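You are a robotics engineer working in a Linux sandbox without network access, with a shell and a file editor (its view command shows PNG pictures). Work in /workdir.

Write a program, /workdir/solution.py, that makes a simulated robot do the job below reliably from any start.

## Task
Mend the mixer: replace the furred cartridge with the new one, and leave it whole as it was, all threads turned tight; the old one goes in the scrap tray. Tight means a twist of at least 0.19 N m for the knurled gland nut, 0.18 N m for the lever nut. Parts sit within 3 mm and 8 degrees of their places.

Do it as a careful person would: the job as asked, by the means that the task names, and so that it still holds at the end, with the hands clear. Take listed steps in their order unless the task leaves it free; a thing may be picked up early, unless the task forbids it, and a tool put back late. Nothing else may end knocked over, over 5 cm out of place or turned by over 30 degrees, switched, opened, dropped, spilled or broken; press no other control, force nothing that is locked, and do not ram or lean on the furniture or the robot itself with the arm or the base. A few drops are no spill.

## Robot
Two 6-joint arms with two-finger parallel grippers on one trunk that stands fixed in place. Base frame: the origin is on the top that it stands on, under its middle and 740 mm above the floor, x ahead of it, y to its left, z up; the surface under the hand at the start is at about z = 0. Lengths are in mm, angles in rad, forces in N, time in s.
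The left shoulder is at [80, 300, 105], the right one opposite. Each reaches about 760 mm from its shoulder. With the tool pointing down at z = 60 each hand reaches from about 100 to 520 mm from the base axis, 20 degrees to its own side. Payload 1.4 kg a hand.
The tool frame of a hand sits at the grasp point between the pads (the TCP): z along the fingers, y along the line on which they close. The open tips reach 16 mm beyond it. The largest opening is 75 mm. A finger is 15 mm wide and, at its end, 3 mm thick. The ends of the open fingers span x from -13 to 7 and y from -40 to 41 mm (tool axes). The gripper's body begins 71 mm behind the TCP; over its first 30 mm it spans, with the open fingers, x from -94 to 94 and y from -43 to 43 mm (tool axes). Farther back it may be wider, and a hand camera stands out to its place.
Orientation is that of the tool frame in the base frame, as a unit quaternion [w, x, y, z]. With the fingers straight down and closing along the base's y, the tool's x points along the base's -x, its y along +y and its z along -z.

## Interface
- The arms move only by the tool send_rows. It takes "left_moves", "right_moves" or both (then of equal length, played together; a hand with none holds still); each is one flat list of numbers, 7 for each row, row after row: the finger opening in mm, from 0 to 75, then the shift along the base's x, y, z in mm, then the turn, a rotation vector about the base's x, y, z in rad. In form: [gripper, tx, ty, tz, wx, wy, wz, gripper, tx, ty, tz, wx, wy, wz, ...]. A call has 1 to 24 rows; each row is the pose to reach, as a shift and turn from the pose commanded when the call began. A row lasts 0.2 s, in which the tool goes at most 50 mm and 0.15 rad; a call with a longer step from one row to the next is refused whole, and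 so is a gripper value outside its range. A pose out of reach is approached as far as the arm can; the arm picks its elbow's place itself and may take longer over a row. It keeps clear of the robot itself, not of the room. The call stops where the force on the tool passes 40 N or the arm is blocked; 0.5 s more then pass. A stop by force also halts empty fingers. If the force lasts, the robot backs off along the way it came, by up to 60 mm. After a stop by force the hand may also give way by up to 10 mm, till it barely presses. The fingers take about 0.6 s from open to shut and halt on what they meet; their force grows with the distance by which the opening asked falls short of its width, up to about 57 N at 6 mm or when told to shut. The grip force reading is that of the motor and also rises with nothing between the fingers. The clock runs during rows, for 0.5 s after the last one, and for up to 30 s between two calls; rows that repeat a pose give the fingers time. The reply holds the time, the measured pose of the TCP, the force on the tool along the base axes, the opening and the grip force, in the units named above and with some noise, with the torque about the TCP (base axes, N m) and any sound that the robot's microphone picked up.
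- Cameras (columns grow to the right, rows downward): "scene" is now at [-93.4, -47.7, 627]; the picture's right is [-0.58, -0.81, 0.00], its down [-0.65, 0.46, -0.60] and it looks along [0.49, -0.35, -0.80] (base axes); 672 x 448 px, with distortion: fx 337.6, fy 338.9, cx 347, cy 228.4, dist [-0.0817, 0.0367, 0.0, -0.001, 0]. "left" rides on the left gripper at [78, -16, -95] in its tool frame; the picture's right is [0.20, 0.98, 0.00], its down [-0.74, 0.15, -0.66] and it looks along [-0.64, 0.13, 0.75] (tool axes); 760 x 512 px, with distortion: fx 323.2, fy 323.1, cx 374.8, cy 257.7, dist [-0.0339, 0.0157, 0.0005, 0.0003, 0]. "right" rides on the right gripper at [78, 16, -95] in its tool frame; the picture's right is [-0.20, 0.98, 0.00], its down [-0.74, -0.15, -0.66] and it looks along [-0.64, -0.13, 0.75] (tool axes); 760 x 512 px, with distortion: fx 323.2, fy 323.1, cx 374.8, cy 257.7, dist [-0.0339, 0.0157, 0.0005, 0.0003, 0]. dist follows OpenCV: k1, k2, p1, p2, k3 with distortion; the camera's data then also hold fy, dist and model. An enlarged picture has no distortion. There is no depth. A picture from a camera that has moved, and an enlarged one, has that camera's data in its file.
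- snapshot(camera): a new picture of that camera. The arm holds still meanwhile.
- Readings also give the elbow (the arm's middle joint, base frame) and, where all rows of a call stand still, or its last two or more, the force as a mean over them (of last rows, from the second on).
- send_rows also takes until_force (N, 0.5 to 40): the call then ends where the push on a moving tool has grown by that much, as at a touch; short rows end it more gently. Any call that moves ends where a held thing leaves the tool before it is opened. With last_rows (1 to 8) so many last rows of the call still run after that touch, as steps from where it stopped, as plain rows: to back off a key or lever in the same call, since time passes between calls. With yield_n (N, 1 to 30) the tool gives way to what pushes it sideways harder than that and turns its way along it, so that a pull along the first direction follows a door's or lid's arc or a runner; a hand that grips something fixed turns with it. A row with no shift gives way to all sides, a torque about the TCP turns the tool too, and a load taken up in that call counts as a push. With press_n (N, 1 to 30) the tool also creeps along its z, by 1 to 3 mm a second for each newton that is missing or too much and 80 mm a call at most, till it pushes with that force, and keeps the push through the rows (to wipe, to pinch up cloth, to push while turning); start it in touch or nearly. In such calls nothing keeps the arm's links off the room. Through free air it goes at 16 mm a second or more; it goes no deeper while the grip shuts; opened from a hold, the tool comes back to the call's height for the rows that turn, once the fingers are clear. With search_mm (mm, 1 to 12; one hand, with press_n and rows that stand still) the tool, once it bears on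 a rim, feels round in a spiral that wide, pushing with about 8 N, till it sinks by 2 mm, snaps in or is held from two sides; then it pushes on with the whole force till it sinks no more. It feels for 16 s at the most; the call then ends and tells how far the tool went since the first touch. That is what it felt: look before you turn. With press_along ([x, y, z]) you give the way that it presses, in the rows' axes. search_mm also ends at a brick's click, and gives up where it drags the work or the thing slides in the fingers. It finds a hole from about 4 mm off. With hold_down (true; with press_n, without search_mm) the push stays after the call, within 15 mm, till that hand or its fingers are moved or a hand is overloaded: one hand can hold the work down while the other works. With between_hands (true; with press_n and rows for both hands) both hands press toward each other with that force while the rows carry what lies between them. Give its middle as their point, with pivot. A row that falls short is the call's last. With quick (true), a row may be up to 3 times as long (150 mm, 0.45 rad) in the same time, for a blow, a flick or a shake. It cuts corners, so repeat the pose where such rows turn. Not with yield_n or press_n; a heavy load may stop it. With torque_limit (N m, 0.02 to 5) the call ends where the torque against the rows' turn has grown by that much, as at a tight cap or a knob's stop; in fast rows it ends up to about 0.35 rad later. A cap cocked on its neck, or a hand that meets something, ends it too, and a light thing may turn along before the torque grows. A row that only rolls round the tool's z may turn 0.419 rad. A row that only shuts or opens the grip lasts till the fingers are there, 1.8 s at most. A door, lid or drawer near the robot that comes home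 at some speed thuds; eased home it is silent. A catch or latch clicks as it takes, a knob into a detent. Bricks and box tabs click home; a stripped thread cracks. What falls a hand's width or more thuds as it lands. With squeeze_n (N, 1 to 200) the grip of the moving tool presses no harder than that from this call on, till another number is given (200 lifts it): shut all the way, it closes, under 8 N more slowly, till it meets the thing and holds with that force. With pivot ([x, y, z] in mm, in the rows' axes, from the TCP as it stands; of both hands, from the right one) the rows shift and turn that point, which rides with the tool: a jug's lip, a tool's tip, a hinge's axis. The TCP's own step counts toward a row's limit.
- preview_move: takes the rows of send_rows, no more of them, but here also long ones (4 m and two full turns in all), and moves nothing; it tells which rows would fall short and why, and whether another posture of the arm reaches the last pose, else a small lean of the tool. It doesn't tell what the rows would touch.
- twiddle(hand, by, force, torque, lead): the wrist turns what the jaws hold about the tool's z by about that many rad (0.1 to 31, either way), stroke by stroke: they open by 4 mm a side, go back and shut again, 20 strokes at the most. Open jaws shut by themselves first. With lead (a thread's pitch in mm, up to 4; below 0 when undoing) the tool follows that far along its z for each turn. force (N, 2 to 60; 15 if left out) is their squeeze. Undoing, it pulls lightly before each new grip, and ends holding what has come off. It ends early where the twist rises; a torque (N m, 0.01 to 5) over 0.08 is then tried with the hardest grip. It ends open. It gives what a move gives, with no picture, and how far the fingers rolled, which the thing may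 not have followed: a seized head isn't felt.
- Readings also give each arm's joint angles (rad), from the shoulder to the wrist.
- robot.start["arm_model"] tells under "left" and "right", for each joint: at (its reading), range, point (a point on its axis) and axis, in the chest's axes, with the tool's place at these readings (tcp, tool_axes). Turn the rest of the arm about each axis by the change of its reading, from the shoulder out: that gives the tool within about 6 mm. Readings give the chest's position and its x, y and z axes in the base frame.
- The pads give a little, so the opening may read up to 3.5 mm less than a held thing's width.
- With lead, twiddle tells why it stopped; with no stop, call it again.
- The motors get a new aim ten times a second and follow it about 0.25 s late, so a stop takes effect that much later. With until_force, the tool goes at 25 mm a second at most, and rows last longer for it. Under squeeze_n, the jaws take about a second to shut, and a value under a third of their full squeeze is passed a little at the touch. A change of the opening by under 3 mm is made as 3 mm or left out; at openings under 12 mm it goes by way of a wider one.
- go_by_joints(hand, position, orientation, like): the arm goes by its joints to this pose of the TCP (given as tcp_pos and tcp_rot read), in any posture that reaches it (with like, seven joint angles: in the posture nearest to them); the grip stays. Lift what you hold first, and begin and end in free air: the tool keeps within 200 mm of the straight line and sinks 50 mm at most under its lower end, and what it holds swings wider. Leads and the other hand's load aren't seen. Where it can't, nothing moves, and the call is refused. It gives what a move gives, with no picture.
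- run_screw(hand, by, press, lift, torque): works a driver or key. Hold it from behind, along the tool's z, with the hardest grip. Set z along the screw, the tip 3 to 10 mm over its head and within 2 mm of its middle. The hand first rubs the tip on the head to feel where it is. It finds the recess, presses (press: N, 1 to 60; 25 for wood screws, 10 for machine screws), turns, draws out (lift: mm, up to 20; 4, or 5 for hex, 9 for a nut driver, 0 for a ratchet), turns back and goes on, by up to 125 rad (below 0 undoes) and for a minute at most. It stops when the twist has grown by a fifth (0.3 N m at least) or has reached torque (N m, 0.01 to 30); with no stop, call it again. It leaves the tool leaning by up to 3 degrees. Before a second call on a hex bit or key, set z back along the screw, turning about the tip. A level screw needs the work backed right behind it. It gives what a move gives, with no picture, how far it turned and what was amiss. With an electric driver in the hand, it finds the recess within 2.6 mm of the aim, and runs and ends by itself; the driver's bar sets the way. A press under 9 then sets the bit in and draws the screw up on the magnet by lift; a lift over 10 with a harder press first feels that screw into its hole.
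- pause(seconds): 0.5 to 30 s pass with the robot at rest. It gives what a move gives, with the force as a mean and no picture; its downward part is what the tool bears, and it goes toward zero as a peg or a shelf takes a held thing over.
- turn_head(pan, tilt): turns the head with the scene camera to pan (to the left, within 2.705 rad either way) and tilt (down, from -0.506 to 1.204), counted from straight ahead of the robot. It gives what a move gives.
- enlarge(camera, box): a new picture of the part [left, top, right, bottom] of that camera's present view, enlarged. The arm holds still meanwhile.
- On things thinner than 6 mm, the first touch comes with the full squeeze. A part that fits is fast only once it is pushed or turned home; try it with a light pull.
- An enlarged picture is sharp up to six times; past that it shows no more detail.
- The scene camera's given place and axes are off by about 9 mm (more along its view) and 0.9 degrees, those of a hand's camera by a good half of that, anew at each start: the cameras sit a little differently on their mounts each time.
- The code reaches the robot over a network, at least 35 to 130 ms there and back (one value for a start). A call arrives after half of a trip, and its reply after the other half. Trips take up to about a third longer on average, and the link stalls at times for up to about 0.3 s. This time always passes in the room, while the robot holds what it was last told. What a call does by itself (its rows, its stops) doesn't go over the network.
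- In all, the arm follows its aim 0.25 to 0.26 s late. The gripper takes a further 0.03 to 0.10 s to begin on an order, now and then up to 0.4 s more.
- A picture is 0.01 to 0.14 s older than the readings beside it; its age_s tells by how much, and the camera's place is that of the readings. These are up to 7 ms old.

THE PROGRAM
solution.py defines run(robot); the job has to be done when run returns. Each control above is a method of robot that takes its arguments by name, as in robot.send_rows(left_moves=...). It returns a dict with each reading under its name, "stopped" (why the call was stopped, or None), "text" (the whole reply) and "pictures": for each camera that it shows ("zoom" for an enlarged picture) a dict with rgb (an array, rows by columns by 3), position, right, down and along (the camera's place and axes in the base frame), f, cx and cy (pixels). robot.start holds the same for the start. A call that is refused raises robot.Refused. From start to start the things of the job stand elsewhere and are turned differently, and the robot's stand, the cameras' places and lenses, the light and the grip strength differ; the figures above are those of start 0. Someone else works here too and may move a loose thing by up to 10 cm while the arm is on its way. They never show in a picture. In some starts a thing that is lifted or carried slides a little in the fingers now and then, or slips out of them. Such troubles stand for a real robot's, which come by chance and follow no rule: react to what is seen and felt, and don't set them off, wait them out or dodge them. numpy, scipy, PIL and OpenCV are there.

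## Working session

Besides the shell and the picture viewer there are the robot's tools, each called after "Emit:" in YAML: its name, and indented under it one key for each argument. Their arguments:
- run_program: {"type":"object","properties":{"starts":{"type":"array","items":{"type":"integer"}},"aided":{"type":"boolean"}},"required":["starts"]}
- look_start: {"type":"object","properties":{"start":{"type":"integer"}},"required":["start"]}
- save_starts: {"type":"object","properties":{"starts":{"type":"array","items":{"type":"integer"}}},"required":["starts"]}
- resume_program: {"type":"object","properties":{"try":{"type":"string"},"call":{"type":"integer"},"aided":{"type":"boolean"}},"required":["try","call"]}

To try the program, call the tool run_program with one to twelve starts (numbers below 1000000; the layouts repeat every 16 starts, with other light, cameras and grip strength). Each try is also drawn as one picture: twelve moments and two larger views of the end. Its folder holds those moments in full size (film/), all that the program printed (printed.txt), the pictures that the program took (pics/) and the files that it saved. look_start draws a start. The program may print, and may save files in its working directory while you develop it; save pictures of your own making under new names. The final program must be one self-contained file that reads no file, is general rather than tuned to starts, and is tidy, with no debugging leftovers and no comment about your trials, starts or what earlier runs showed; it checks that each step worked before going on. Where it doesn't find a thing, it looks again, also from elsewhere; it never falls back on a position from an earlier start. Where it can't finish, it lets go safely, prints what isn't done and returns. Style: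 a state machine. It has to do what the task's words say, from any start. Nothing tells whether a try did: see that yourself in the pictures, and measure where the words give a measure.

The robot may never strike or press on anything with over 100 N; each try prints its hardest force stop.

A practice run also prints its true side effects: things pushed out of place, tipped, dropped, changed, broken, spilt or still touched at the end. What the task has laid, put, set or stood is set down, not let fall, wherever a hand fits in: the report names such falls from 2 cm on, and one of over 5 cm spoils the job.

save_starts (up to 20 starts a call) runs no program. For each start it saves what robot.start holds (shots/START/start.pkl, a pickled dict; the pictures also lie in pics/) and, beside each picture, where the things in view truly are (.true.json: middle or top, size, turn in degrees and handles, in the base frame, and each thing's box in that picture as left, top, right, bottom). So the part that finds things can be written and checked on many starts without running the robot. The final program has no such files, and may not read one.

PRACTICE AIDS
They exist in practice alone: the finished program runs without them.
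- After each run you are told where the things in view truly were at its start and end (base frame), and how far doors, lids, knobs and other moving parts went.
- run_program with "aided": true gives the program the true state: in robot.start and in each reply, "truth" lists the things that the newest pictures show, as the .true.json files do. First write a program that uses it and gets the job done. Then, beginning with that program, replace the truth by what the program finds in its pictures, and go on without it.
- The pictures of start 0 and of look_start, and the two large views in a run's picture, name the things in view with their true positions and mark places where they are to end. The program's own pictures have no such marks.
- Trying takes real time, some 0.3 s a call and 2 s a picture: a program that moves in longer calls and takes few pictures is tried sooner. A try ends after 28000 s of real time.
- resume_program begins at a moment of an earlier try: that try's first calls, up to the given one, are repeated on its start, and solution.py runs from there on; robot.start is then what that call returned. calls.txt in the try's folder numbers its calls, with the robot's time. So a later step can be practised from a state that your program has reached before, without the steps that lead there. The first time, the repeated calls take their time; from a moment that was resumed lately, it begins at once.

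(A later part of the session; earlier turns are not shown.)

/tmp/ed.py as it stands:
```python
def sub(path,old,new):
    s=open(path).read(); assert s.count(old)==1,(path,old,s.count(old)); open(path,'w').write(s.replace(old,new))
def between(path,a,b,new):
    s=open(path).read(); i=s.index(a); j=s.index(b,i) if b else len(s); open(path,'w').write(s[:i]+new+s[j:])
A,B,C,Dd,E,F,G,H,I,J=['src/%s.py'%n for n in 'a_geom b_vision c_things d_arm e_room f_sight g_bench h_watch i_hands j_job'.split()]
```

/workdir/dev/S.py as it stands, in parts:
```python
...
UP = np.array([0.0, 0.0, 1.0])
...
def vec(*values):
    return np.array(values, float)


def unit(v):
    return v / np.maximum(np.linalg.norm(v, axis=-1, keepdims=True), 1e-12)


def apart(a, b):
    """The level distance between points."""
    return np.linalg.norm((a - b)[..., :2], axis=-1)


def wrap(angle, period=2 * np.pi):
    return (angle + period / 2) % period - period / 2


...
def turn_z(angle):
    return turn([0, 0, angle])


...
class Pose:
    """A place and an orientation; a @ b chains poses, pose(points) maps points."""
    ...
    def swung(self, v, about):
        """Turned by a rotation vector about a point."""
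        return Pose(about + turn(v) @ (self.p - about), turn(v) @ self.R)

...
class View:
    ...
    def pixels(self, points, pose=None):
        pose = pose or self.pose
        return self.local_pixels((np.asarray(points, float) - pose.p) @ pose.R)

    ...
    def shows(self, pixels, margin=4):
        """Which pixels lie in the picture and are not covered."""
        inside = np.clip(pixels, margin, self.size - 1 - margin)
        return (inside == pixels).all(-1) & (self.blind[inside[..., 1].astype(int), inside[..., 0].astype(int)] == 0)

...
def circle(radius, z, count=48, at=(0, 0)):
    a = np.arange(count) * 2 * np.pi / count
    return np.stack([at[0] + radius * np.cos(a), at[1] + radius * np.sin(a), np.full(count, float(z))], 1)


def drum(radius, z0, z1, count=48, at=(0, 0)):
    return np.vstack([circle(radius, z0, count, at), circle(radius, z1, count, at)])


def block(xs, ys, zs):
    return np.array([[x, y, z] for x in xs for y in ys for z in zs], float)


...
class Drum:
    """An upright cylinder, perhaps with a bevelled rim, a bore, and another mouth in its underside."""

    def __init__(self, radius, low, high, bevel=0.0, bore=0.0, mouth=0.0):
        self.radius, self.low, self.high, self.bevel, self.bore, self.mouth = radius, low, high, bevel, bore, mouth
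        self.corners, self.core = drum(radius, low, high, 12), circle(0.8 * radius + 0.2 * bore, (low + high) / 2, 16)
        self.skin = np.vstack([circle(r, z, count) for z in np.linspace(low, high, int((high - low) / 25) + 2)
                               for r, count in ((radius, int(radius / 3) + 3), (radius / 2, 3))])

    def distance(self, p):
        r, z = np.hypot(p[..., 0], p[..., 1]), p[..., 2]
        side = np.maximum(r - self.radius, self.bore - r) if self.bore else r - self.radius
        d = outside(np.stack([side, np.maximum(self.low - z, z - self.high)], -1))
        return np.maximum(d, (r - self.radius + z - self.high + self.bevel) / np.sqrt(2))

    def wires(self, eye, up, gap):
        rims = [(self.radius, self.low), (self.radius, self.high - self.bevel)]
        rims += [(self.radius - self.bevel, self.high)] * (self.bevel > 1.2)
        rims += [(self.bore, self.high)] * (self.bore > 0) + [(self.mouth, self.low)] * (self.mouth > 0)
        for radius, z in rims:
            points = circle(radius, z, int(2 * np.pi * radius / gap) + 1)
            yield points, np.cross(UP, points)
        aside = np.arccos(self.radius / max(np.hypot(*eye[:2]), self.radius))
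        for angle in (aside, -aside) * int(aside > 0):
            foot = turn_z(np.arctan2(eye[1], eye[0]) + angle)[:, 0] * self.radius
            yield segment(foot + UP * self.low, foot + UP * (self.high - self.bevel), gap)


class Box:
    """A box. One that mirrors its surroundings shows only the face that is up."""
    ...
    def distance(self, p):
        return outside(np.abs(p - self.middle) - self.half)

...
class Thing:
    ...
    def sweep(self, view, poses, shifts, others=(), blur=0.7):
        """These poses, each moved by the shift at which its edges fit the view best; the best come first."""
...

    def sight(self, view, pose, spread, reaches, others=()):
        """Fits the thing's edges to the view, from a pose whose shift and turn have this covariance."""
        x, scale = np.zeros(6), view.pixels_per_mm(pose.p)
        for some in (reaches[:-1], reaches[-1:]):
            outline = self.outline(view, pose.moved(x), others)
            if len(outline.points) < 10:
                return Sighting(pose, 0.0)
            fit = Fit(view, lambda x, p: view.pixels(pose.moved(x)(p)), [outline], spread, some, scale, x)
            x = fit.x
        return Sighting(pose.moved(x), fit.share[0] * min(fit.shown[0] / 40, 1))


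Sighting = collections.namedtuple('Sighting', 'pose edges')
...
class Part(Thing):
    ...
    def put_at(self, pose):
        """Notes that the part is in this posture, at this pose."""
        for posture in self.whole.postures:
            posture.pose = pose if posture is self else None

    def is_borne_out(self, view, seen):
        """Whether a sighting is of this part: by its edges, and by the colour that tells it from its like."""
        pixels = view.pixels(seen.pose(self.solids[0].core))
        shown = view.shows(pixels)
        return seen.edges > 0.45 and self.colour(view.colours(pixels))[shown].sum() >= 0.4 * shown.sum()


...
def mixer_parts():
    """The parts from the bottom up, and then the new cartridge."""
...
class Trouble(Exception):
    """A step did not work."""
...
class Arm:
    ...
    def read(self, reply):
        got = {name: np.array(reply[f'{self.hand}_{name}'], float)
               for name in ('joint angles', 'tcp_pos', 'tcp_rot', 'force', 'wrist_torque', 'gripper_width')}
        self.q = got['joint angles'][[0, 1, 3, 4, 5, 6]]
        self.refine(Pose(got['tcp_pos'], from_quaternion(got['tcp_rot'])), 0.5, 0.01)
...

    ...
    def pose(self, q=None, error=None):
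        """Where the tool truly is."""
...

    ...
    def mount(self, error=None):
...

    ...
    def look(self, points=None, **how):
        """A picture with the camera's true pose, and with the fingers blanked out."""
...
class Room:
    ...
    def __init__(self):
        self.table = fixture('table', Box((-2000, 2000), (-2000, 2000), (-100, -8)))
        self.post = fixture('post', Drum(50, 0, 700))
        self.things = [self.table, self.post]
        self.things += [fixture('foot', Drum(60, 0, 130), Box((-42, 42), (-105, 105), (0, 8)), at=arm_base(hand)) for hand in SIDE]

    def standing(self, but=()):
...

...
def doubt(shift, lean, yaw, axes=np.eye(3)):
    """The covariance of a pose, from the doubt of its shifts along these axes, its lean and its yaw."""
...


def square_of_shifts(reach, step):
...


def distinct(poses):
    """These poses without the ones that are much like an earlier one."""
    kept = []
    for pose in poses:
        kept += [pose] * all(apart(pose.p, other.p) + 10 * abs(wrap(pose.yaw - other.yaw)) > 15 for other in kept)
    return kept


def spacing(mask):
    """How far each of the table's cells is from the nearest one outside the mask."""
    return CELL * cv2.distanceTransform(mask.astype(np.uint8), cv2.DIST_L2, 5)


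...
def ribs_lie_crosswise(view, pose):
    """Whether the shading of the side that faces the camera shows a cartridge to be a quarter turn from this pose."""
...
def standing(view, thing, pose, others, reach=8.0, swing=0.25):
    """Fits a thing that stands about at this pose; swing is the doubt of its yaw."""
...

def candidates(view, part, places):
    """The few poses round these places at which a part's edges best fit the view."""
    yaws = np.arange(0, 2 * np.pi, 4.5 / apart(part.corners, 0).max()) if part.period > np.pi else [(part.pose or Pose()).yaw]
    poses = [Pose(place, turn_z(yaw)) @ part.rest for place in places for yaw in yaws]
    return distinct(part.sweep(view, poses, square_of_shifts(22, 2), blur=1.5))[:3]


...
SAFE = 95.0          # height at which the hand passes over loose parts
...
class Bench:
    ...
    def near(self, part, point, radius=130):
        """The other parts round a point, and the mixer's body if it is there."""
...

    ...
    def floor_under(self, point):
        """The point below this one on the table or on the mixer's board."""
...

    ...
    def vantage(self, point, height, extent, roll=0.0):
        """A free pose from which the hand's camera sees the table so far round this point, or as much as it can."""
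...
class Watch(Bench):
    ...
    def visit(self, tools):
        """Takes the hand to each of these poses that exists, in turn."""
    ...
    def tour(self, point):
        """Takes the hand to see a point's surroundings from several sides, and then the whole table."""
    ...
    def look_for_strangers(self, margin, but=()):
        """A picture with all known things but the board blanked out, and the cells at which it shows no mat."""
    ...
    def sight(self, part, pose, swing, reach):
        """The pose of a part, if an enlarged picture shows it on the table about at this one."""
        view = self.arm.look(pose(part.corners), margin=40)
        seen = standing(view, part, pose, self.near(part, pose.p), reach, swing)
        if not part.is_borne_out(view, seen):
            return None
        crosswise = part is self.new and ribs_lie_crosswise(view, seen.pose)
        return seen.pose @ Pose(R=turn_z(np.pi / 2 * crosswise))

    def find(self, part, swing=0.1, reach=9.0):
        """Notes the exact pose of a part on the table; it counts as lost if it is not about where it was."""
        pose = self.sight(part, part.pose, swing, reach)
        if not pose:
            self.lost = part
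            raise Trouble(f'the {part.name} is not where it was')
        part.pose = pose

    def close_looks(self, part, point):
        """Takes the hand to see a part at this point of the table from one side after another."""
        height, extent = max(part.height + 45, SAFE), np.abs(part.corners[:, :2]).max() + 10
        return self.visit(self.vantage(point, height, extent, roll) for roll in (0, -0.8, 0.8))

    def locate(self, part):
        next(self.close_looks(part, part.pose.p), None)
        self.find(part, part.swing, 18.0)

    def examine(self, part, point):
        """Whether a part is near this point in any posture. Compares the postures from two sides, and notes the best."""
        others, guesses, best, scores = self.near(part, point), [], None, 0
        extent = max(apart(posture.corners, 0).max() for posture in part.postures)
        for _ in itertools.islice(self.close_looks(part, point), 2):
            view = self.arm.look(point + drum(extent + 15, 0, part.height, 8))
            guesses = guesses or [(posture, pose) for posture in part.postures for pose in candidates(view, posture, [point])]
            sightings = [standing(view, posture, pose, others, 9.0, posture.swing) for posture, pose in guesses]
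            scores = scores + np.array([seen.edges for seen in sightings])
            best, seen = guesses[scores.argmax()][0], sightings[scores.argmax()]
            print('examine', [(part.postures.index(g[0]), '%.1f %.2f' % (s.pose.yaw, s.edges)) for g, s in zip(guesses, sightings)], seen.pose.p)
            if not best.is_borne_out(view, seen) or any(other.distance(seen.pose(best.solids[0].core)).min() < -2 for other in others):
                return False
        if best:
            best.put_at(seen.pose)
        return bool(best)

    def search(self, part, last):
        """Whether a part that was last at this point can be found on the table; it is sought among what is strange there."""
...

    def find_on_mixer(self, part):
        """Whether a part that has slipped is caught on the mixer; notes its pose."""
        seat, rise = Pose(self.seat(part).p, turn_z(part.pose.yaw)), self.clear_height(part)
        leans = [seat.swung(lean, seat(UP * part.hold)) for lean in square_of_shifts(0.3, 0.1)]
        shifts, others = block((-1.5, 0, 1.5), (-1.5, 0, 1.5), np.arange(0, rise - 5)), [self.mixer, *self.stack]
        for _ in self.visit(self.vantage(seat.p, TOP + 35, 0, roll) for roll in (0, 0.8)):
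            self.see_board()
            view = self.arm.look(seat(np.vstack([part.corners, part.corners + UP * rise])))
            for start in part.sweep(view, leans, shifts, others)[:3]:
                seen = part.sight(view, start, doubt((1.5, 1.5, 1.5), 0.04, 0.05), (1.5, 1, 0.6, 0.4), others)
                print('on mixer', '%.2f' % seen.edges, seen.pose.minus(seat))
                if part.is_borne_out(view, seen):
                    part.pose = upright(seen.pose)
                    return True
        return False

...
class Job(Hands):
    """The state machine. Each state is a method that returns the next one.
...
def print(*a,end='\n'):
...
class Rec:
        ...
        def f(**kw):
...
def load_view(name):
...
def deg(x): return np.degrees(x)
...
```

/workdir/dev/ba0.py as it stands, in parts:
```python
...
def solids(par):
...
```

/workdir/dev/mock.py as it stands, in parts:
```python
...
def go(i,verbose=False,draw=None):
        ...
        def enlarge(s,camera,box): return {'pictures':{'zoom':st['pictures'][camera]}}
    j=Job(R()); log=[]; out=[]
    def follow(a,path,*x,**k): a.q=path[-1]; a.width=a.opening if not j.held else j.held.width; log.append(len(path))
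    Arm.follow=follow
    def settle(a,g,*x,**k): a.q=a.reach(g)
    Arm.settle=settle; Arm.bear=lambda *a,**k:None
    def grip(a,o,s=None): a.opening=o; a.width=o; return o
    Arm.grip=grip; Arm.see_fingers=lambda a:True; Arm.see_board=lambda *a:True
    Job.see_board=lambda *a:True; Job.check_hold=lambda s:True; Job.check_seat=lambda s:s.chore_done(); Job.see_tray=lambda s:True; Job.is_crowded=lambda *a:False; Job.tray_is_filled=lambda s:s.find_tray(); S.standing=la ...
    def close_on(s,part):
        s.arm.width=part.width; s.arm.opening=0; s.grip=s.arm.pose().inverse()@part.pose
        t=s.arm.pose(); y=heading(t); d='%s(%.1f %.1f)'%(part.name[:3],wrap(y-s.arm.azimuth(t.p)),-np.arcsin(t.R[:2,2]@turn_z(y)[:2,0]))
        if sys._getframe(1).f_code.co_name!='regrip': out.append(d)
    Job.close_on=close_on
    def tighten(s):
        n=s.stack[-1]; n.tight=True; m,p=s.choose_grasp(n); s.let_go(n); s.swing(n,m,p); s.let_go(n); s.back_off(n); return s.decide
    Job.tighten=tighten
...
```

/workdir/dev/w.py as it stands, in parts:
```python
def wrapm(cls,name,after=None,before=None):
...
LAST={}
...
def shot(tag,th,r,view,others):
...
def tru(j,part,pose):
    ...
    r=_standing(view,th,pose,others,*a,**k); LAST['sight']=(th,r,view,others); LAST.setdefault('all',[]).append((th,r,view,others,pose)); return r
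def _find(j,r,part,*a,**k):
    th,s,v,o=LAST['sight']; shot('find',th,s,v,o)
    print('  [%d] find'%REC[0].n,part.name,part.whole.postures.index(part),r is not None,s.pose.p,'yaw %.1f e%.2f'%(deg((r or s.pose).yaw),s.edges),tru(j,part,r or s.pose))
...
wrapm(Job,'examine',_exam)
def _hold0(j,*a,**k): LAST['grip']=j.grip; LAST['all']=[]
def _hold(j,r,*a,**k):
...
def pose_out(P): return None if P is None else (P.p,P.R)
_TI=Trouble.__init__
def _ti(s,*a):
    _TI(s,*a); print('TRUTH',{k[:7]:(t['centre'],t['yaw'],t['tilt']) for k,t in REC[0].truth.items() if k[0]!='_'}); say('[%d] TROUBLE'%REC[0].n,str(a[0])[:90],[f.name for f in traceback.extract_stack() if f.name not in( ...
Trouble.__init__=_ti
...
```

```bash
cd /workdir && python3 - <<'EOF'
exec(open('/tmp/ed.py').read())
sub(E,"Box((-42, 42), (-105, 105), (0, 8))","Box((-50, 50), (-115, 115), (0, 45))")
sub(F,'def candidates(view','''def lying(view, part, pose, others, reach):
    """Fits a toppled part. It may lean, and it is seen from postures of the hand in which distances are less certain."""
    turns = block((0,), (-0.1, 0, 0.1), (-0.24, -0.12, 0, 0.12, 0.24)) if part.period else np.zeros((1, 3))
    shifts = np.vstack([square_of_shifts(reach, 1.5) + depth * unit(pose.p - view.pose.p) for depth in (-9, 0, 9)])
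    starts = part.sweep(view, [pose.swung(pose.R @ v, pose(UP * part.hold)) for v in turns], shifts, others)[:3]
    spread = doubt((3, 3, 3), (0.01, 0.06), 0.1 if part.period else 0.001, pose.R)
    return max((part.sight(view, start, spread, (2, 1.2, 0.7, 0.5), others) for start in starts), key=lambda seen: seen.edges)


def resting(view, part, pose, others, reach, swing):
    return lying(view, part, pose, others, reach) if part.righted else standing(view, part, pose, others, reach, swing)


def candidates(view''')
sub(H,"seen = standing(view, part, pose, self.near(part, pose.p), reach, swing)","seen = resting(view, part, pose, self.near(part, pose.p), reach, swing)")
sub(H,"sightings = [standing(view, posture, pose, others, 9.0, posture.swing)","sightings = [resting(view, posture, pose, others, 9.0, posture.swing)")
between(H,'    def close_looks','    def locate','''    def is_hidden(self, part, point, tool):
        """Whether a part at this point would be out of the hand camera's view, or behind something, with the tool here."""
        camera, view, middle = tool @ self.arm.mount(), self.arm.eye.first, point + UP * part.height / 2
        gap = min(thing.distance(np.linspace(middle, camera.p, 30)).min() for thing in self.room.standing(part.whole.postures))
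        return gap < 8 or not view.shows(view.pixels(middle, camera), 40)

    def close_looks(self, part, point):
        """Takes the hand to see a part at this point of the table from one side after another."""
        height, extent = max(part.height + 45, SAFE), np.abs(part.corners[:, :2]).max() + 10
        tools = filter(None, (self.vantage(point, height, extent, roll) for roll in (0, -0.8, 0.8, -1.5, 1.5)))
        return self.visit(sorted(tools, key=lambda tool: self.is_hidden(part, point, tool)))

''')
s=open('dev/w.py').read()
s=s.replace("def _find(","""_lying=lying
def lying(view,th,pose,others,*a,**k):
    r=_lying(view,th,pose,others,*a,**k); LAST['sight']=(th,r,view,others); return r
def _find(""")
open('dev/w.py','w').write(s)
EOF
cat src/[a-y]_*.py dev/harness.py > dev/S.py
cat > dev/t14.py <<'EOF'
import sys; sys.path.insert(0,'dev')
from S import *
import builtins,glob,re,os; print=builtins.print
P={p.name:p for p in mixer_parts()}
def exam(v,part,point):
    g=[(f,p) for f in part.postures for p in candidates(v,f,[point])]
    s=[resting(v,f,p,[],9,f.swing) for f,p in g]
    return [max((x for (f2,_),x in zip(g,s) if f2 is f),key=lambda x:x.edges) for f in part.postures]
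if __name__=='__main__':
  rng=np.random.default_rng(0); res={}
  for run in sorted(glob.glob('runs/028_*')):
    done=set()
    for l in open(run+'/trace.txt'):
        m=re.search(r'\[(\d+)\] find (.*?) True \[(.*?)\] yaw (\S+) e(\S+)',l)
        if not m: continue
        n,name,p,yaw,e=m.groups()
        if name in done or name=='lever' or len(res.get(name,[]))>=7: continue
        done.add(name); t=time.time()
        r=exam(load_view(run+'/v%04d'%int(n)),P[name],np.array(p.split(),float)*[1,1,0]+rng.normal(0,5,3)*[1,1,0])
        res.setdefault(name,[]).append([x.edges for x in r]+[time.time()-t])
  for k,r in res.items(): print(k,np.array(r).T)
  for run,n,p in [('128',82,(410,-112)),('128',84,(410,-112)),('128',169,(410,-112)),('128',171,(410,-112)),('132',109,(416,-76)),('132',111,(416,-76)),('132',136,(266,-13)),('132',138,(266,-13)),('132',176,(254,16))]:
    if os.path.exists('runs/029_start%s/v%04d.cam'%(run,n)):
        r=exam(load_view('runs/029_start%s/v%04d'%(run,n)),P['lever nut'],vec(*p,0)); print(run,n,np.array([x.edges for x in r]),'yaw %.2f'%r[1].pose.yaw)
EOF
python3 dev/t14.py
```

```text
new cartridge [[0.8  0.71 0.73 0.79 0.79 0.77 0.73]
 [0.17 0.23 0.28 0.28 0.15 0.27 0.22]
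 [2.06 1.96 2.05 1.83 2.11 2.03 1.97]]
white ring [[0.96 0.94 0.89 0.93 0.5  0.94 0.97]
 [0.34 0.33 0.34 0.32 0.34 0.34 0.43]
 [0.97 1.01 1.01 1.01 1.   1.   1.03]]
gland nut [[0.68 0.72 0.71 0.6  0.7  0.67 0.75]
 [0.33 0.27 0.3  0.26 0.32 0.34 0.36]
 [0.57 0.42 0.59 0.58 0.48 0.53 0.62]
 [1.59 1.64 1.74 1.54 1.61 1.7  1.62]]
red ring [[0.71 0.75 0.79 0.84 0.78 0.81 0.78]
 [0.32 0.43 0.36 0.35 0.24 0.36 0.43]
 [0.88 1.   0.99 0.98 0.99 0.99 1.07]]
chrome sleeve [[0.75 0.83 0.84 0.82 0.81 0.83 0.8 ]
 [0.32 0.4  0.39 0.22 0.34 0.32 0.28]
 [0.41 0.42 0.61 0.3  0.36 0.29 0.34]
 [2.1  2.08 2.24 1.99 2.01 2.05 2.08]]
lever nut [[0.79 0.81 0.73 0.71 0.86 0.81 0.75]
 [0.46 0.42 0.42 0.33 0.4  0.5  0.42]
 [0.77 0.79 0.77 0.79 0.79 0.78 0.73]
 [0.75 0.8  0.8  0.8  0.67 0.79 0.79]]
128 82 [0.36 0.47 0.37] yaw -2.82
128 84 [0.29 0.77 0.29] yaw 1.83
128 169 [0.31 0.53 0.24] yaw -1.30
128 171 [0.38 0.75 0.34] yaw 1.84
132 109 [0.56 0.39 0.74] yaw 0.55
132 111 [0.56 0.45 0.71] yaw -0.56
132 136 [0.25 0.85 0.21] yaw 2.55
132 138 [0.32 0.78 0.3 ] yaw 2.54
132 176 [0.34 0.77 0.28] yaw 2.47
```

```bash
cd /workdir && python3 - <<'EOF'
exec(open('/tmp/ed.py').read())
between(C,"        rims = [(self.radius, self.low)","        aside = np.arccos",'''        rims = [(self.radius, self.low), (self.radius, self.high - self.bevel)]
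        rims += [(self.radius - self.bevel, self.high)] * (self.bevel > 1.2) + [(self.bore, self.high)] * (self.bore > 0)
        rims += [(self.mouth, self.low)] * (self.mouth and int(np.ceil(self.radius / self.mouth - 0.5)))
        for radius, z in rims:
            points = circle(radius, z, int(2 * np.pi * radius / gap) + 1)
            yield points, np.cross(UP, points)
''')
sub(C,"bore=0.0, mouth=0.0):","bore=0.0, mouth=0):")
sub(C,'''    """An upright cylinder, perhaps with a bevelled rim, a bore, and another mouth in its underside."""''',
'''    """An upright cylinder, perhaps with a bevelled rim, a bore, and a mouth in its underside.

    The mouth tells its ends apart, so its edge counts as much as the rim's, however small it is.
    """''')
between(F,'def distinct','def spacing','''def distinct(poses, is_like):
    """These poses without the ones that are like an earlier one."""
    kept = []
    for pose in poses:
        kept += [pose] * (not any(is_like(pose, other) for other in kept))
    return kept


def same_place(a, b):
    return apart(a.p, b.p) < 20


def same_yaw(a, b):
    return abs(wrap(a.yaw - b.yaw)) < 0.45


''')
sub(F,'''    """The few poses round these places at which a part's edges best fit the view."""''','''    """Poses of a part round these places; those at which its edges fit the view best come first."""''')
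sub(F,"    return distinct(part.sweep(view, poses, square_of_shifts(22, 2), blur=1.5))[:3]","    return part.sweep(view, poses, square_of_shifts(22, 2), blur=1.5)")
between(H,'    def sight(self','    def is_hidden','''    def find(self, part, swing=0.1, reach=9.0):
        """Notes the exact pose of a part on the table; it counts as lost if an enlarged picture doesn't show it about where it was."""
        view = self.arm.look(part.pose(part.corners), margin=40)
        seen = resting(view, part, part.pose, self.near(part, part.pose.p), reach, swing)
        if not part.is_borne_out(view, seen):
            self.lost = part
            raise Trouble(f'the {part.name} is not where it was')
        crosswise = part is self.new and ribs_lie_crosswise(view, seen.pose)
        part.pose = seen.pose @ Pose(R=turn_z(np.pi / 2 * crosswise))

''')
between(H,'    def examine(self','    def find_on_mixer','''    def examine(self, part, point, stands):
        """The posture and the pose of a part near this point, as judged from these stands of the hand; None if it isn't there."""
        others, guesses, scores, found = self.near(part, point), [], 0, None
        extent = max(apart(posture.corners, 0).max() for posture in part.postures)
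        for _ in stands:
            view = self.arm.look(point + drum(extent + 15, 0, part.height, 8))
            guesses = guesses or [(posture, pose) for posture in part.postures
                                  for pose in distinct(candidates(view, posture, [point]), same_yaw)]
            sightings = [resting(view, posture, pose, others, 9.0, posture.swing) for posture, pose in guesses]
            scores = scores + np.array([seen.edges for seen in sightings])
            best, seen = guesses[scores.argmax()][0], sightings[scores.argmax()]
            print('examine', ['%d %.1f %.2f' % (part.postures.index(g[0]), s.pose.yaw, s.edges) for g, s in zip(guesses, sightings) if s.edges > 0.4], seen.pose.p)
            if not best.is_borne_out(view, seen) or any(other.distance(seen.pose(best.solids[0].core)).min() < -2 for other in others):
                return None
            found = best, seen.pose
        return found

    def clues(self, part, last):
        """Points at which a part may be: under its last one, and then wherever something strange on the table looks like it."""
        yield self.floor_under(last)
        for tool in self.tour(last):
            view, strange = self.look_for_strangers(6, part.postures)
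            strange = self.cells[strange & (self.free > -40)]
            tiles = [self.floor_under(tile) for tile in last + square_of_shifts(600, 40) if (apart(strange, tile) < 45).sum() > 2]
            poses = [pose for posture in part.postures for pose in distinct(candidates(view, posture, tiles), same_place)[:2]]
            glimpses = [self.examine(part, self.floor_under(pose.p), [tool]) for pose in distinct(poses, same_place)]
            yield from (self.floor_under(pose.p) for _, pose in filter(None, glimpses))

    def search(self, part, last):
        """Whether a part can be found on the table; notes its posture and its pose."""
        for point in self.clues(part, last):
            found = self.examine(part, point, itertools.islice(self.close_looks(part, point), 2))
            if found:
                found[0].put_at(found[1])
                return True
        return False

''')
s=open('dev/w.py').read()
a=s.index('def _find('); b=s.index('def _hold0')
s=s[:a]+'''_F=Job.find
def find(j,part,*a,**k):
    ok=False
    try: _F(j,part,*a,**k); ok=True
    finally:
        th,s,v,o=LAST['sight']; shot('find',th,s,v,o); P=part.pose if ok else s.pose
        print('  [%d] find'%REC[0].n,part.name,part.whole.postures.index(part),ok,s.pose.p,'yaw %.1f e%.2f'%(deg(P.yaw),s.edges),tru(j,part,P))
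Job.find=find
def _exam(j,r,part,point,st):
    if r: shot('exam',r[0],Sighting(r[1],0),LAST['view'],())
    print('  [%d] examined'%REC[0].n,part.name,point,r and (part.postures.index(r[0]),r[1].p,'yaw %.0f'%deg(r[1].yaw),tru(j,*r)))
wrapm(Job,'examine',_exam)
'''+s[b:]
s=s.replace("_TI(s,*a); print(","_TI(s,*a); SEEN[str(a[0])[:40]]+=1\n    if SEEN[str(a[0])[:40]]>3: raise RuntimeError('same trouble again')\n    print(").replace("_TI=Trouble","SEEN=collections.Counter()\n_TI=Trouble").replace("'_ti')][-5:]","'_ti','_run_module_as_main','_run_code')][-4:]")
open('dev/w.py','w').write(s)
s=open('dev/t14.py').read().replace("for p in candidates(v,f,[point])]","for p in distinct(candidates(v,f,[point]),same_yaw)]"); open('dev/t14.py','w').write(s)
s=open('dev/mock.py').read().replace("Job.examine=lambda *a:True","Job.search=lambda *a:True"); open('dev/mock.py','w').write(s)
EOF
cat src/[a-y]_*.py dev/harness.py > dev/S.py; python3 dev/t14.py
```

```text
new cartridge [[0.8  0.71 0.73 0.79 0.79 0.77 0.73]
 [0.18 0.23 0.28 0.28 0.19 0.26 0.22]
 [3.67 4.08 3.66 3.83 4.16 4.01 3.74]]
white ring [[0.96 0.94 0.89 0.93 0.5  0.94 0.97]
 [0.34 0.33 0.34 0.32 0.34 0.34 0.43]
 [2.9  2.79 2.85 2.85 2.73 2.8  2.16]]
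gland nut [[0.68 0.72 0.71 0.6  0.7  0.67 0.75]
 [0.33 0.27 0.32 0.26 0.33 0.34 0.38]
 [0.57 0.42 0.59 0.58 0.48 0.53 0.62]
 [3.8  3.87 3.61 4.32 3.15 3.53 2.8 ]]
red ring [[0.71 0.75 0.79 0.84 0.78 0.81 0.78]
 [0.33 0.43 0.36 0.35 0.28 0.36 0.43]
 [2.84 2.89 2.83 2.95 2.84 2.8  2.14]]
chrome sleeve [[0.75 0.83 0.84 0.82 0.81 0.83 0.8 ]
 [0.32 0.4  0.39 0.36 0.37 0.32 0.29]
 [0.41 0.42 0.61 0.3  0.36 0.29 0.34]
 [4.88 4.3  4.9  4.26 4.5  3.66 3.18]]
lever nut [[0.79 0.81 0.73 0.71 0.86 0.81 0.75]
 [0.5  0.5  0.5  0.47 0.52 0.52 0.5 ]
 [0.56 0.57 0.55 0.57 0.57 0.46 0.52]
 [2.14 2.01 2.06 2.14 2.15 1.41 1.41]]
128 82 [0.36 0.71 0.32] yaw -1.21
128 84 [0.29 0.71 0.38] yaw 1.85
128 169 [0.31 0.69 0.32] yaw -1.22
128 171 [0.38 0.52 0.34] yaw 1.89
132 109 [0.56 0.49 0.48] yaw 2.16
132 111 [0.56 0.47 0.46] yaw -2.11
132 136 [0.25 0.9  0.24] yaw 2.54
132 138 [0.32 0.69 0.27] yaw 2.55
132 176 [0.34 0.7  0.36] yaw 2.47
```

```bash
cd /workdir && wc -l src/*.py && ls dev && cat src/c_things.py
```

```text
   190 src/a_geom.py
   279 src/b_vision.py
   314 src/c_things.py
   300 src/d_arm.py
    97 src/e_room.py
   114 src/f_sight.py
   219 src/g_bench.py
   226 src/h_watch.py
   151 src/i_hands.py
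   353 src/j_job.py
     4 src/z_main.py
  2247 total
L.py
S.py
am0.py
an1.py
an2.py
an3.py
an4.py
an5.py
an6.py
ba0.py
ba004.pkl
build.sh
cam.py
cm.py
e1.py
e10.py
e11.py
e12.py
e13.py
e14.py
e2.py
e3.py
e4.py
e5.py
e6.py
e7.py
e8.py
e9.py
edge.py
exp_drop.py
exp_prev.py
fing0.py
fing1.py
fr.py
fr2.py
fr3.py
g_job_v3.py
harness.py
kin.py
kin0.py
lg.py
lib0.py
lib1.py
mock.py
mock2.py
mont.py
mv.py
old_c_arm.py
ov.py
plot.py
src_v1
src_v2
src_v3
src_v4
src_v4b
st.py
t1.py
t10.py
t11.py
t12.py
t13.py
t14.py
t2.py
t3.py
t4.py
t5.py
t6.py
t7.py
t8.py
t9.py
tq.py
tr.sh
w.py
x0.py


# ---------------------------------------------------------------- things and how they are found

def segment(a, b, gap):
    """Points along a line, and its direction at each."""
    count = max(int(np.linalg.norm(b - a) / gap), 1)
    return a + (b - a) * (np.arange(count)[:, None] + 0.5) / count, np.tile(b - a, (count, 1))


def outside(gaps):
    """The signed distance to a solid, from the distances to its pairs of faces."""
    return np.linalg.norm(np.maximum(gaps, 0), axis=-1) + np.minimum(gaps.max(-1), 0)


class Drum:
    """An upright cylinder, perhaps with a bevelled rim, a bore, and a mouth in its underside.

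    The mouth tells its ends apart, so its edge counts as much as the rim's, however small it is.
    """

    def __init__(self, radius, low, high, bevel=0.0, bore=0.0, mouth=0):
        self.radius, self.low, self.high, self.bevel, self.bore, self.mouth = radius, low, high, bevel, bore, mouth
        self.corners, self.core = drum(radius, low, high, 12), circle(0.8 * radius + 0.2 * bore, (low + high) / 2, 16)
        self.skin = np.vstack([circle(r, z, count) for z in np.linspace(low, high, int((high - low) / 25) + 2)
                               for r, count in ((radius, int(radius / 3) + 3), (radius / 2, 3))])

    def distance(self, p):
        r, z = np.hypot(p[..., 0], p[..., 1]), p[..., 2]
        side = np.maximum(r - self.radius, self.bore - r) if self.bore else r - self.radius
        d = outside(np.stack([side, np.maximum(self.low - z, z - self.high)], -1))
        return np.maximum(d, (r - self.radius + z - self.high + self.bevel) / np.sqrt(2))

    def wires(self, eye, up, gap):
        rims = [(self.radius, self.low), (self.radius, self.high - self.bevel)]
        rims += [(self.radius - self.bevel, self.high)] * (self.bevel > 1.2) + [(self.bore, self.high)] * (self.bore > 0)
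        rims += [(self.mouth, self.low)] * (self.mouth and int(np.ceil(self.radius / self.mouth - 0.5)))
        for radius, z in rims:
            points = circle(radius, z, int(2 * np.pi * radius / gap) + 1)
            yield points, np.cross(UP, points)
        aside = np.arccos(self.radius / max(np.hypot(*eye[:2]), self.radius))
        for angle in (aside, -aside) * int(aside > 0):
            foot = turn_z(np.arctan2(eye[1], eye[0]) + angle)[:, 0] * self.radius
            yield segment(foot + UP * self.low, foot + UP * (self.high - self.bevel), gap)


class Box:
    """A box. One that mirrors its surroundings shows only the face that is up."""

    def __init__(self, xs, ys, zs, mirrors=False):
        self.corners, self.mirrors = block(xs, ys, zs), mirrors
        self.middle, self.half = self.corners.mean(0), np.ptp(self.corners, axis=0) / 2
        self.core = 0.7 * self.corners + 0.3 * self.middle
        self.skin = block(*(np.linspace(a, b, min(int((b - a) / 15), 5) + 2) for a, b in (xs, ys, zs)))

    def distance(self, p):
        return outside(np.abs(p - self.middle) - self.half)

    def wires(self, eye, up, gap):
        axis = np.abs(up).argmax()
        shows = (self.corners - self.middle)[:, axis] * up[axis] * self.mirrors >= 0
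        for i, bit in itertools.product(range(8), (1, 2, 4)):
            if not i & bit and shows[i] and shows[i | bit]:
                yield segment(self.corners[i], self.corners[i | bit], gap)


class Dot(Box):
    """A round patch on a level face."""

    def __init__(self, x, y, z, radius):
        super().__init__((x, x), (y, y), (z, z))
        self.radius = radius

    def wires(self, eye, up, gap):
        points = circle(self.radius, 0, int(2 * np.pi * self.radius / gap) + 1)
        yield points + self.middle, np.cross(UP, points)


class Turned:
    """A solid at a fixed pose."""

    def __init__(self, solid, pose):
        self.solid, self.pose, self.back = solid, pose, pose.inverse()
        self.corners, self.core, self.skin = pose(solid.corners), pose(solid.core), pose(solid.skin)

    def distance(self, p):
        return self.solid.distance(self.back(p))

    def wires(self, eye, up, gap):
        for points, along in self.solid.wires(self.back(eye), self.back.R @ up, gap):
            yield self.pose(points), along @ self.back.R


class Easel:
    """A sheet that stands on its lower edge, along y, and leans back toward x."""

    def __init__(self, lean, width, height):
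        self.lean, self.width, self.height = lean, width, height
        self.corners = self.face((-1, 1), (0, 1))

    def face(self, across, up):
        """Points on the sheet; both arguments are shares, from -1 to 1 and from 0 to 1."""
        return np.array([[self.lean * u, self.width * a, self.height * u] for a in across for u in up], float)

    def distance(self, p):
        front = p @ unit(vec(-self.height, 0, self.lean))
        return outside(np.stack([front, p[..., 0] - self.lean, np.abs(p[..., 1]) - self.width], -1))


class Thing:
    """A thing made of solids. marks are pairs of a colour test and points that should show that colour;
    it looks the same when turned by `period` (0 for a round thing)."""

    def __init__(self, name, solids, marks=(), period=0.0):
        self.name, self.solids, self.marks, self.period = name, solids, marks, period
        self.corners = np.vstack([solid.corners for solid in solids])
        self.pose = None

    def distance(self, points, pose=None):
        local = (pose or self.pose).inverse()(points)
        return np.min([solid.distance(local) for solid in self.solids], axis=0)

    def outline(self, view, pose, others=(), gap=1.2):
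        """The edges that the view should show of the thing at this pose."""
        eye = view.pose.p
        wires = [wire for solid in self.solids for wire in solid.wires(pose.inverse()(eye), pose.R[2], gap)]
        points, along = (np.vstack(column) for column in zip(*wires))
        world = pose(points)
        sight = world[:, None] + unit(eye - world)[:, None] * np.geomspace(0.8, 110, 22)[:, None]
        clear = self.distance(sight, pose).min(1) > -0.12
        for other in others:
            clear &= other.distance(sight).min(1) > -0.12
        return Lines(points[clear], along[clear], ANY_EDGE)

    def twins(self):
        """The turns after which the thing fits its place again; a round thing is given none."""
        return (0, np.pi) if self.period == np.pi else (0,)

    def scan(self, views, middle, radius, step, yaws=None):
        """The best place on the table by colour alone: its score (-1 to 1) and the pose."""
        extent = apart(self.corners, 0).max()
        pad = int((extent + 40) / step)
        ticks = step * np.arange(-int(radius / step) - pad, int(radius / step) + pad + 1)
        grid = np.stack(np.meshgrid(ticks + middle[0], ticks + middle[1], 0.0, indexing='ij'), -1)[:, :, 0]
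        size, maps = len(ticks) - 2 * pad, {}

        def votes(test, z):
            if (test, z) not in maps:
                total = weight = np.zeros(grid.shape[:2], np.float32)
                for view in views:
                    pixels = view.pixels(grid + UP * z)
                    shown = view.shows(pixels)
                    total, weight = total + shown * (2 * test(view.colours(pixels)) - 1), weight + shown
                maps[test, z] = (total / np.maximum(weight, 1)).astype(np.float32)
            return maps[test, z]

        best, best_yaw = np.full((size, size), -2.0, np.float32), np.zeros((size, size))
        for yaw in np.arange(0, self.period + 1e-6, 1.2 * step / extent) if yaws is None else yaws:
            shares = np.zeros((len(self.marks), size, size), np.float32)
            for share, (test, points) in zip(shares, self.marks):
                for x, y, z in points @ turn_z(yaw).T:
                    i, j = pad + round(x / step), pad + round(y / step)
                    share += votes(test, round(z))[i:i + size, j:j + size] / len(points)
            score = 0.7 * shares.mean(0) + 0.3 * shares.min(0)
            best_yaw[score > best] = yaw
            best = np.maximum(best, score)
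        best = cv2.GaussianBlur(best, (0, 0), 0.7)
        k = np.unravel_index(best.argmax(), best.shape)
        return best[k], Pose(grid[pad:-pad, pad:-pad][k], turn_z(best_yaw[k]))

    def sweep(self, view, poses, shifts, others=(), blur=0.7):
        """These poses, each moved by the shift at which its edges fit the view best; the best come first."""
        if not poses:
            return []
        width = blur * np.median([view.pixels_per_mm(pose.p) for pose in poses])
        image, reach, found = cv2.GaussianBlur(view.image, (0, 0), max(width, 0.8)), max(width, 1.0), []
        for pose in poses:
            points, normals = self.outline(view, pose, others, 3 * blur).probes(lambda p: view.pixels(pose(p)))
            if not len(points):
                continue
            pixels = view.pixels(pose(points) + shifts[:, None])
            across, along = (np.linalg.norm(view.colours(pixels + reach * n, image) - view.colours(pixels - reach * n, image), axis=2)
                             for n in (normals, normals[:, ::-1] * [1, -1]))
            merit = (view.shows(pixels) * (across - along) / (np.maximum(across, along) + 20)).mean(1)
            found.append((merit.max(), pose.moved(shifts[merit.argmax()])))
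        return [pose for _, pose in sorted(found, key=lambda pair: -pair[0])] or poses

    def sight(self, view, pose, spread, reaches, others=()):
        """Fits the thing's edges to the view, from a pose whose shift and turn have this covariance."""
        x, scale = np.zeros(6), view.pixels_per_mm(pose.p)
        for some in (reaches[:-1], reaches[-1:]):
            outline = self.outline(view, pose.moved(x), others)
            if len(outline.points) < 10:
                return Sighting(pose, 0.0)
            fit = Fit(view, lambda x, p: view.pixels(pose.moved(x)(p)), [outline], spread, some, scale, x)
            x = fit.x
        return Sighting(pose.moved(x), fit.share[0] * min(fit.shown[0] / 40, 1))


Sighting = collections.namedtuple('Sighting', 'pose edges')
THREAD = 2 * np.pi * 3


class Part(Thing):
    """A part of the mixer. Its origin is the middle of its underside, which sits at the height `seat`.

    The fingertips take it at the height `hold`, where it is `width` wide. On its way to the seat it passes
    narrow places at the heights `gates` above the seat, and it may need a `push` to go home. A nut has a
    thread of `pitch` mm, and is `wound` so many rad onto it. On the table it lies at the pose `rest`,
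    and its yaw may be off by `swing`. Its `postures` are itself and up to two `falls`: on its side and on its head.
    """

    def __init__(self, name, solids, colour, seat, hold, width, weight, gates, squeeze, falls=0, period=0.0, pitch=0.0, push=0.0):
        super().__init__(name, solids, (), period)
        self.colour, self.seat, self.hold, self.width, self.weight = colour, seat, hold, width, weight
        self.gates, self.squeeze, self.pitch, self.push = gates, squeeze, pitch, push
        self.height, self.opening = self.corners[:, 2].max(), min(width + 20, 75)
        self.rest, self.swing = Pose(), 0.8 if period == np.pi else 0.2
        self.wound, self.tight = THREAD, True
        self.whole, self.righted, self.postures = self, None, [self]
        for _ in range(falls):
            self.postures.append(Toppled(self.postures[-1]))

    def put_at(self, pose):
        """Notes that the part is in this posture, at this pose."""
        for posture in self.whole.postures:
            posture.pose = pose if posture is self else None

    def is_borne_out(self, view, seen):
        """Whether a sighting is of this part: by its edges, and by the colour that tells it from its like."""
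        pixels = view.pixels(seen.pose(self.solids[0].core))
        shown = view.shows(pixels)
        return seen.edges > 0.45 and self.colour(view.colours(pixels))[shown].sum() >= 0.4 * shown.sum()


class Toppled(Part):
    """A round part that has fallen from the posture `righted` by a quarter turn, its top toward -x.

    Its origin is on the table, under the point at which it is held; `frame` is the origin of the other posture.
    """

    def __init__(self, righted):
        tipped = Pose(R=turn([0, -np.pi / 2, 0]))
        solids = [solid for solid in righted.solids if not isinstance(solid, Box)]
        self.frame = tipped.moved(vec(righted.hold, 0, -tipped(righted.corners)[:, 2].min()))
        super().__init__(righted.name, [Turned(solid, self.frame) for solid in solids], righted.colour, righted.seat, self.frame.p[2],
                         righted.width, righted.weight, (), righted.squeeze, period=0.0 if righted.righted else 2 * np.pi)
        self.whole, self.righted = righted.whole, righted


def cartridge(name, colour):
    solids = [Drum(17.4, 0, 40, 0.5), Box((-1.5, 1.5), (-20, 20), (9, 22)), Drum(12, 40, 60, 0.5),
              Box((-5, 5), (-5, 5), (60, 78)), Drum(2.8, 78, 89, 0.8)]
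    return Part(name, solids, colour, seat=34, hold=50, width=24, weight=0.6, gates=(22, 13), squeeze=45, falls=1, period=np.pi)


def new_cartridge():
    part = cartridge('new cartridge', is_bluish)
    part.marks = [(is_white, circle(10, 54, 8)), (is_blue, np.vstack([circle(15, 37, 8), circle(8, 24, 4)])), (is_mat, circle(32, 50, 6))]
    return part


def ring(name, colour, radius, height, seat):
    return Part(name, [Drum(radius, 0, height, bore=13.3, mouth=13.3)], colour,
                seat=seat, hold=height - 1.2, width=2 * radius, weight=0.1, gates=(94 - seat,), squeeze=20, falls=1)


def lever():
    solids = [Box((-15, 15), (-15, 15), (0, 16), True), Box((-71, -15), (-7.4, 7.4), (3, 16), True),
              Box((-3.3, 3.3), (-3.3, 3.3), (15, 16), True), Dot(-60.5, 3.5, 16, 2.9), Dot(-60.5, -3.5, 16, 2.9)]
    part = Part('lever', solids, other_than(is_red),
                seat=100, hold=7.5, width=30, weight=0.6, gates=(23, 14), squeeze=60, period=2 * np.pi, push=20)
    part.rest = Pose().swung(vec(0, -0.052, 0), vec(-15, 0, 0))
    return part


def mixer_parts():
    """The parts from the bottom up, and then the new cartridge."""
    return [
        cartridge('furred cartridge', other_than(is_bluish)),
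        ring('white ring', other_than(is_red), 17.5, 8, 74),
        Part('gland nut', [Drum(25, 0, 37, 1.5, 13, 21.5)], is_brass,
             seat=48, hold=20, width=50, weight=1.0, gates=(34, 12), squeeze=60, falls=2, pitch=1.5),
        ring('red ring', is_red, 16.8, 9, 85),
        Part('chrome sleeve', [Drum(28.5, 0, 58, 3.0, 8.5, 26.5)], other_than(is_brass),
             seat=40, hold=38, width=56.8, weight=0.8, gates=(45, 18), squeeze=40, falls=2),
        lever(),
        Part('lever nut', [Drum(12.9, 0, 16, 3.2, 0, 3.5)], is_dark,
             seat=116, hold=8.3, width=25.5, weight=0.1, gates=(7,), squeeze=60, falls=2, pitch=1.0),
        new_cartridge()]


def mixer_body():
    solids = [Box((-60, 60), (-95, 95), (0, 10)), Box((-11, 11), (-78, 78), (10, 32)), Drum(25, 10, 38), Drum(21, 38, 56, bore=18.3)]
    marks = [(is_wood, block((-52, -34, 34, 52), (-86, -66, -44, 44, 66, 86), (10,))),
             (is_mat, np.vstack([block((-70, 70), (-85, -55, 55, 85), (5,)), block((-45, 0, 45), (-105, 105), (5,))]))]
    return Thing('mixer', solids, marks, np.pi)


def scrap_tray():
    rim = np.vstack([block((-52, 52), (-52, -20, 20, 52), (18,)), block((-20, 20), (-52, 52), (18,))])
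    round_it = np.vstack([block((-75, 75), (-45, 0, 45), (14,)), block((-45, 0, 45), (-75, 75), (14,))])
    return Thing('scrap tray', [Box((-60, 60), (-60, 60), (0, 25))], [(is_red, rim), (is_mat, round_it)], np.pi / 2)


def bottle():
    return Thing('bottle', [Drum(33, 0, 104)], [(is_orange, drum(16, 12, 80, 6))])


def leaflet():
    sheet, along, levels = Easel(139, 210, 265), np.linspace(-0.95, 0.95, 9), (0.1, 0.3, 0.5, 0.7, 0.9)
    inside = np.vstack([sheet.face(along, (0.05, 0.3, 0.87)), sheet.face((-0.95, 0.95), levels)])
    marks = [(is_white, inside), (is_mat, sheet.face(along, (-0.05, 1.06))), (other_than(is_white), sheet.face((-1.07, 1.07), levels))]
    return Thing('leaflet', [sheet, Box((0, 193), (-210, 210), (0, 4))], marks, 2 * np.pi)
```

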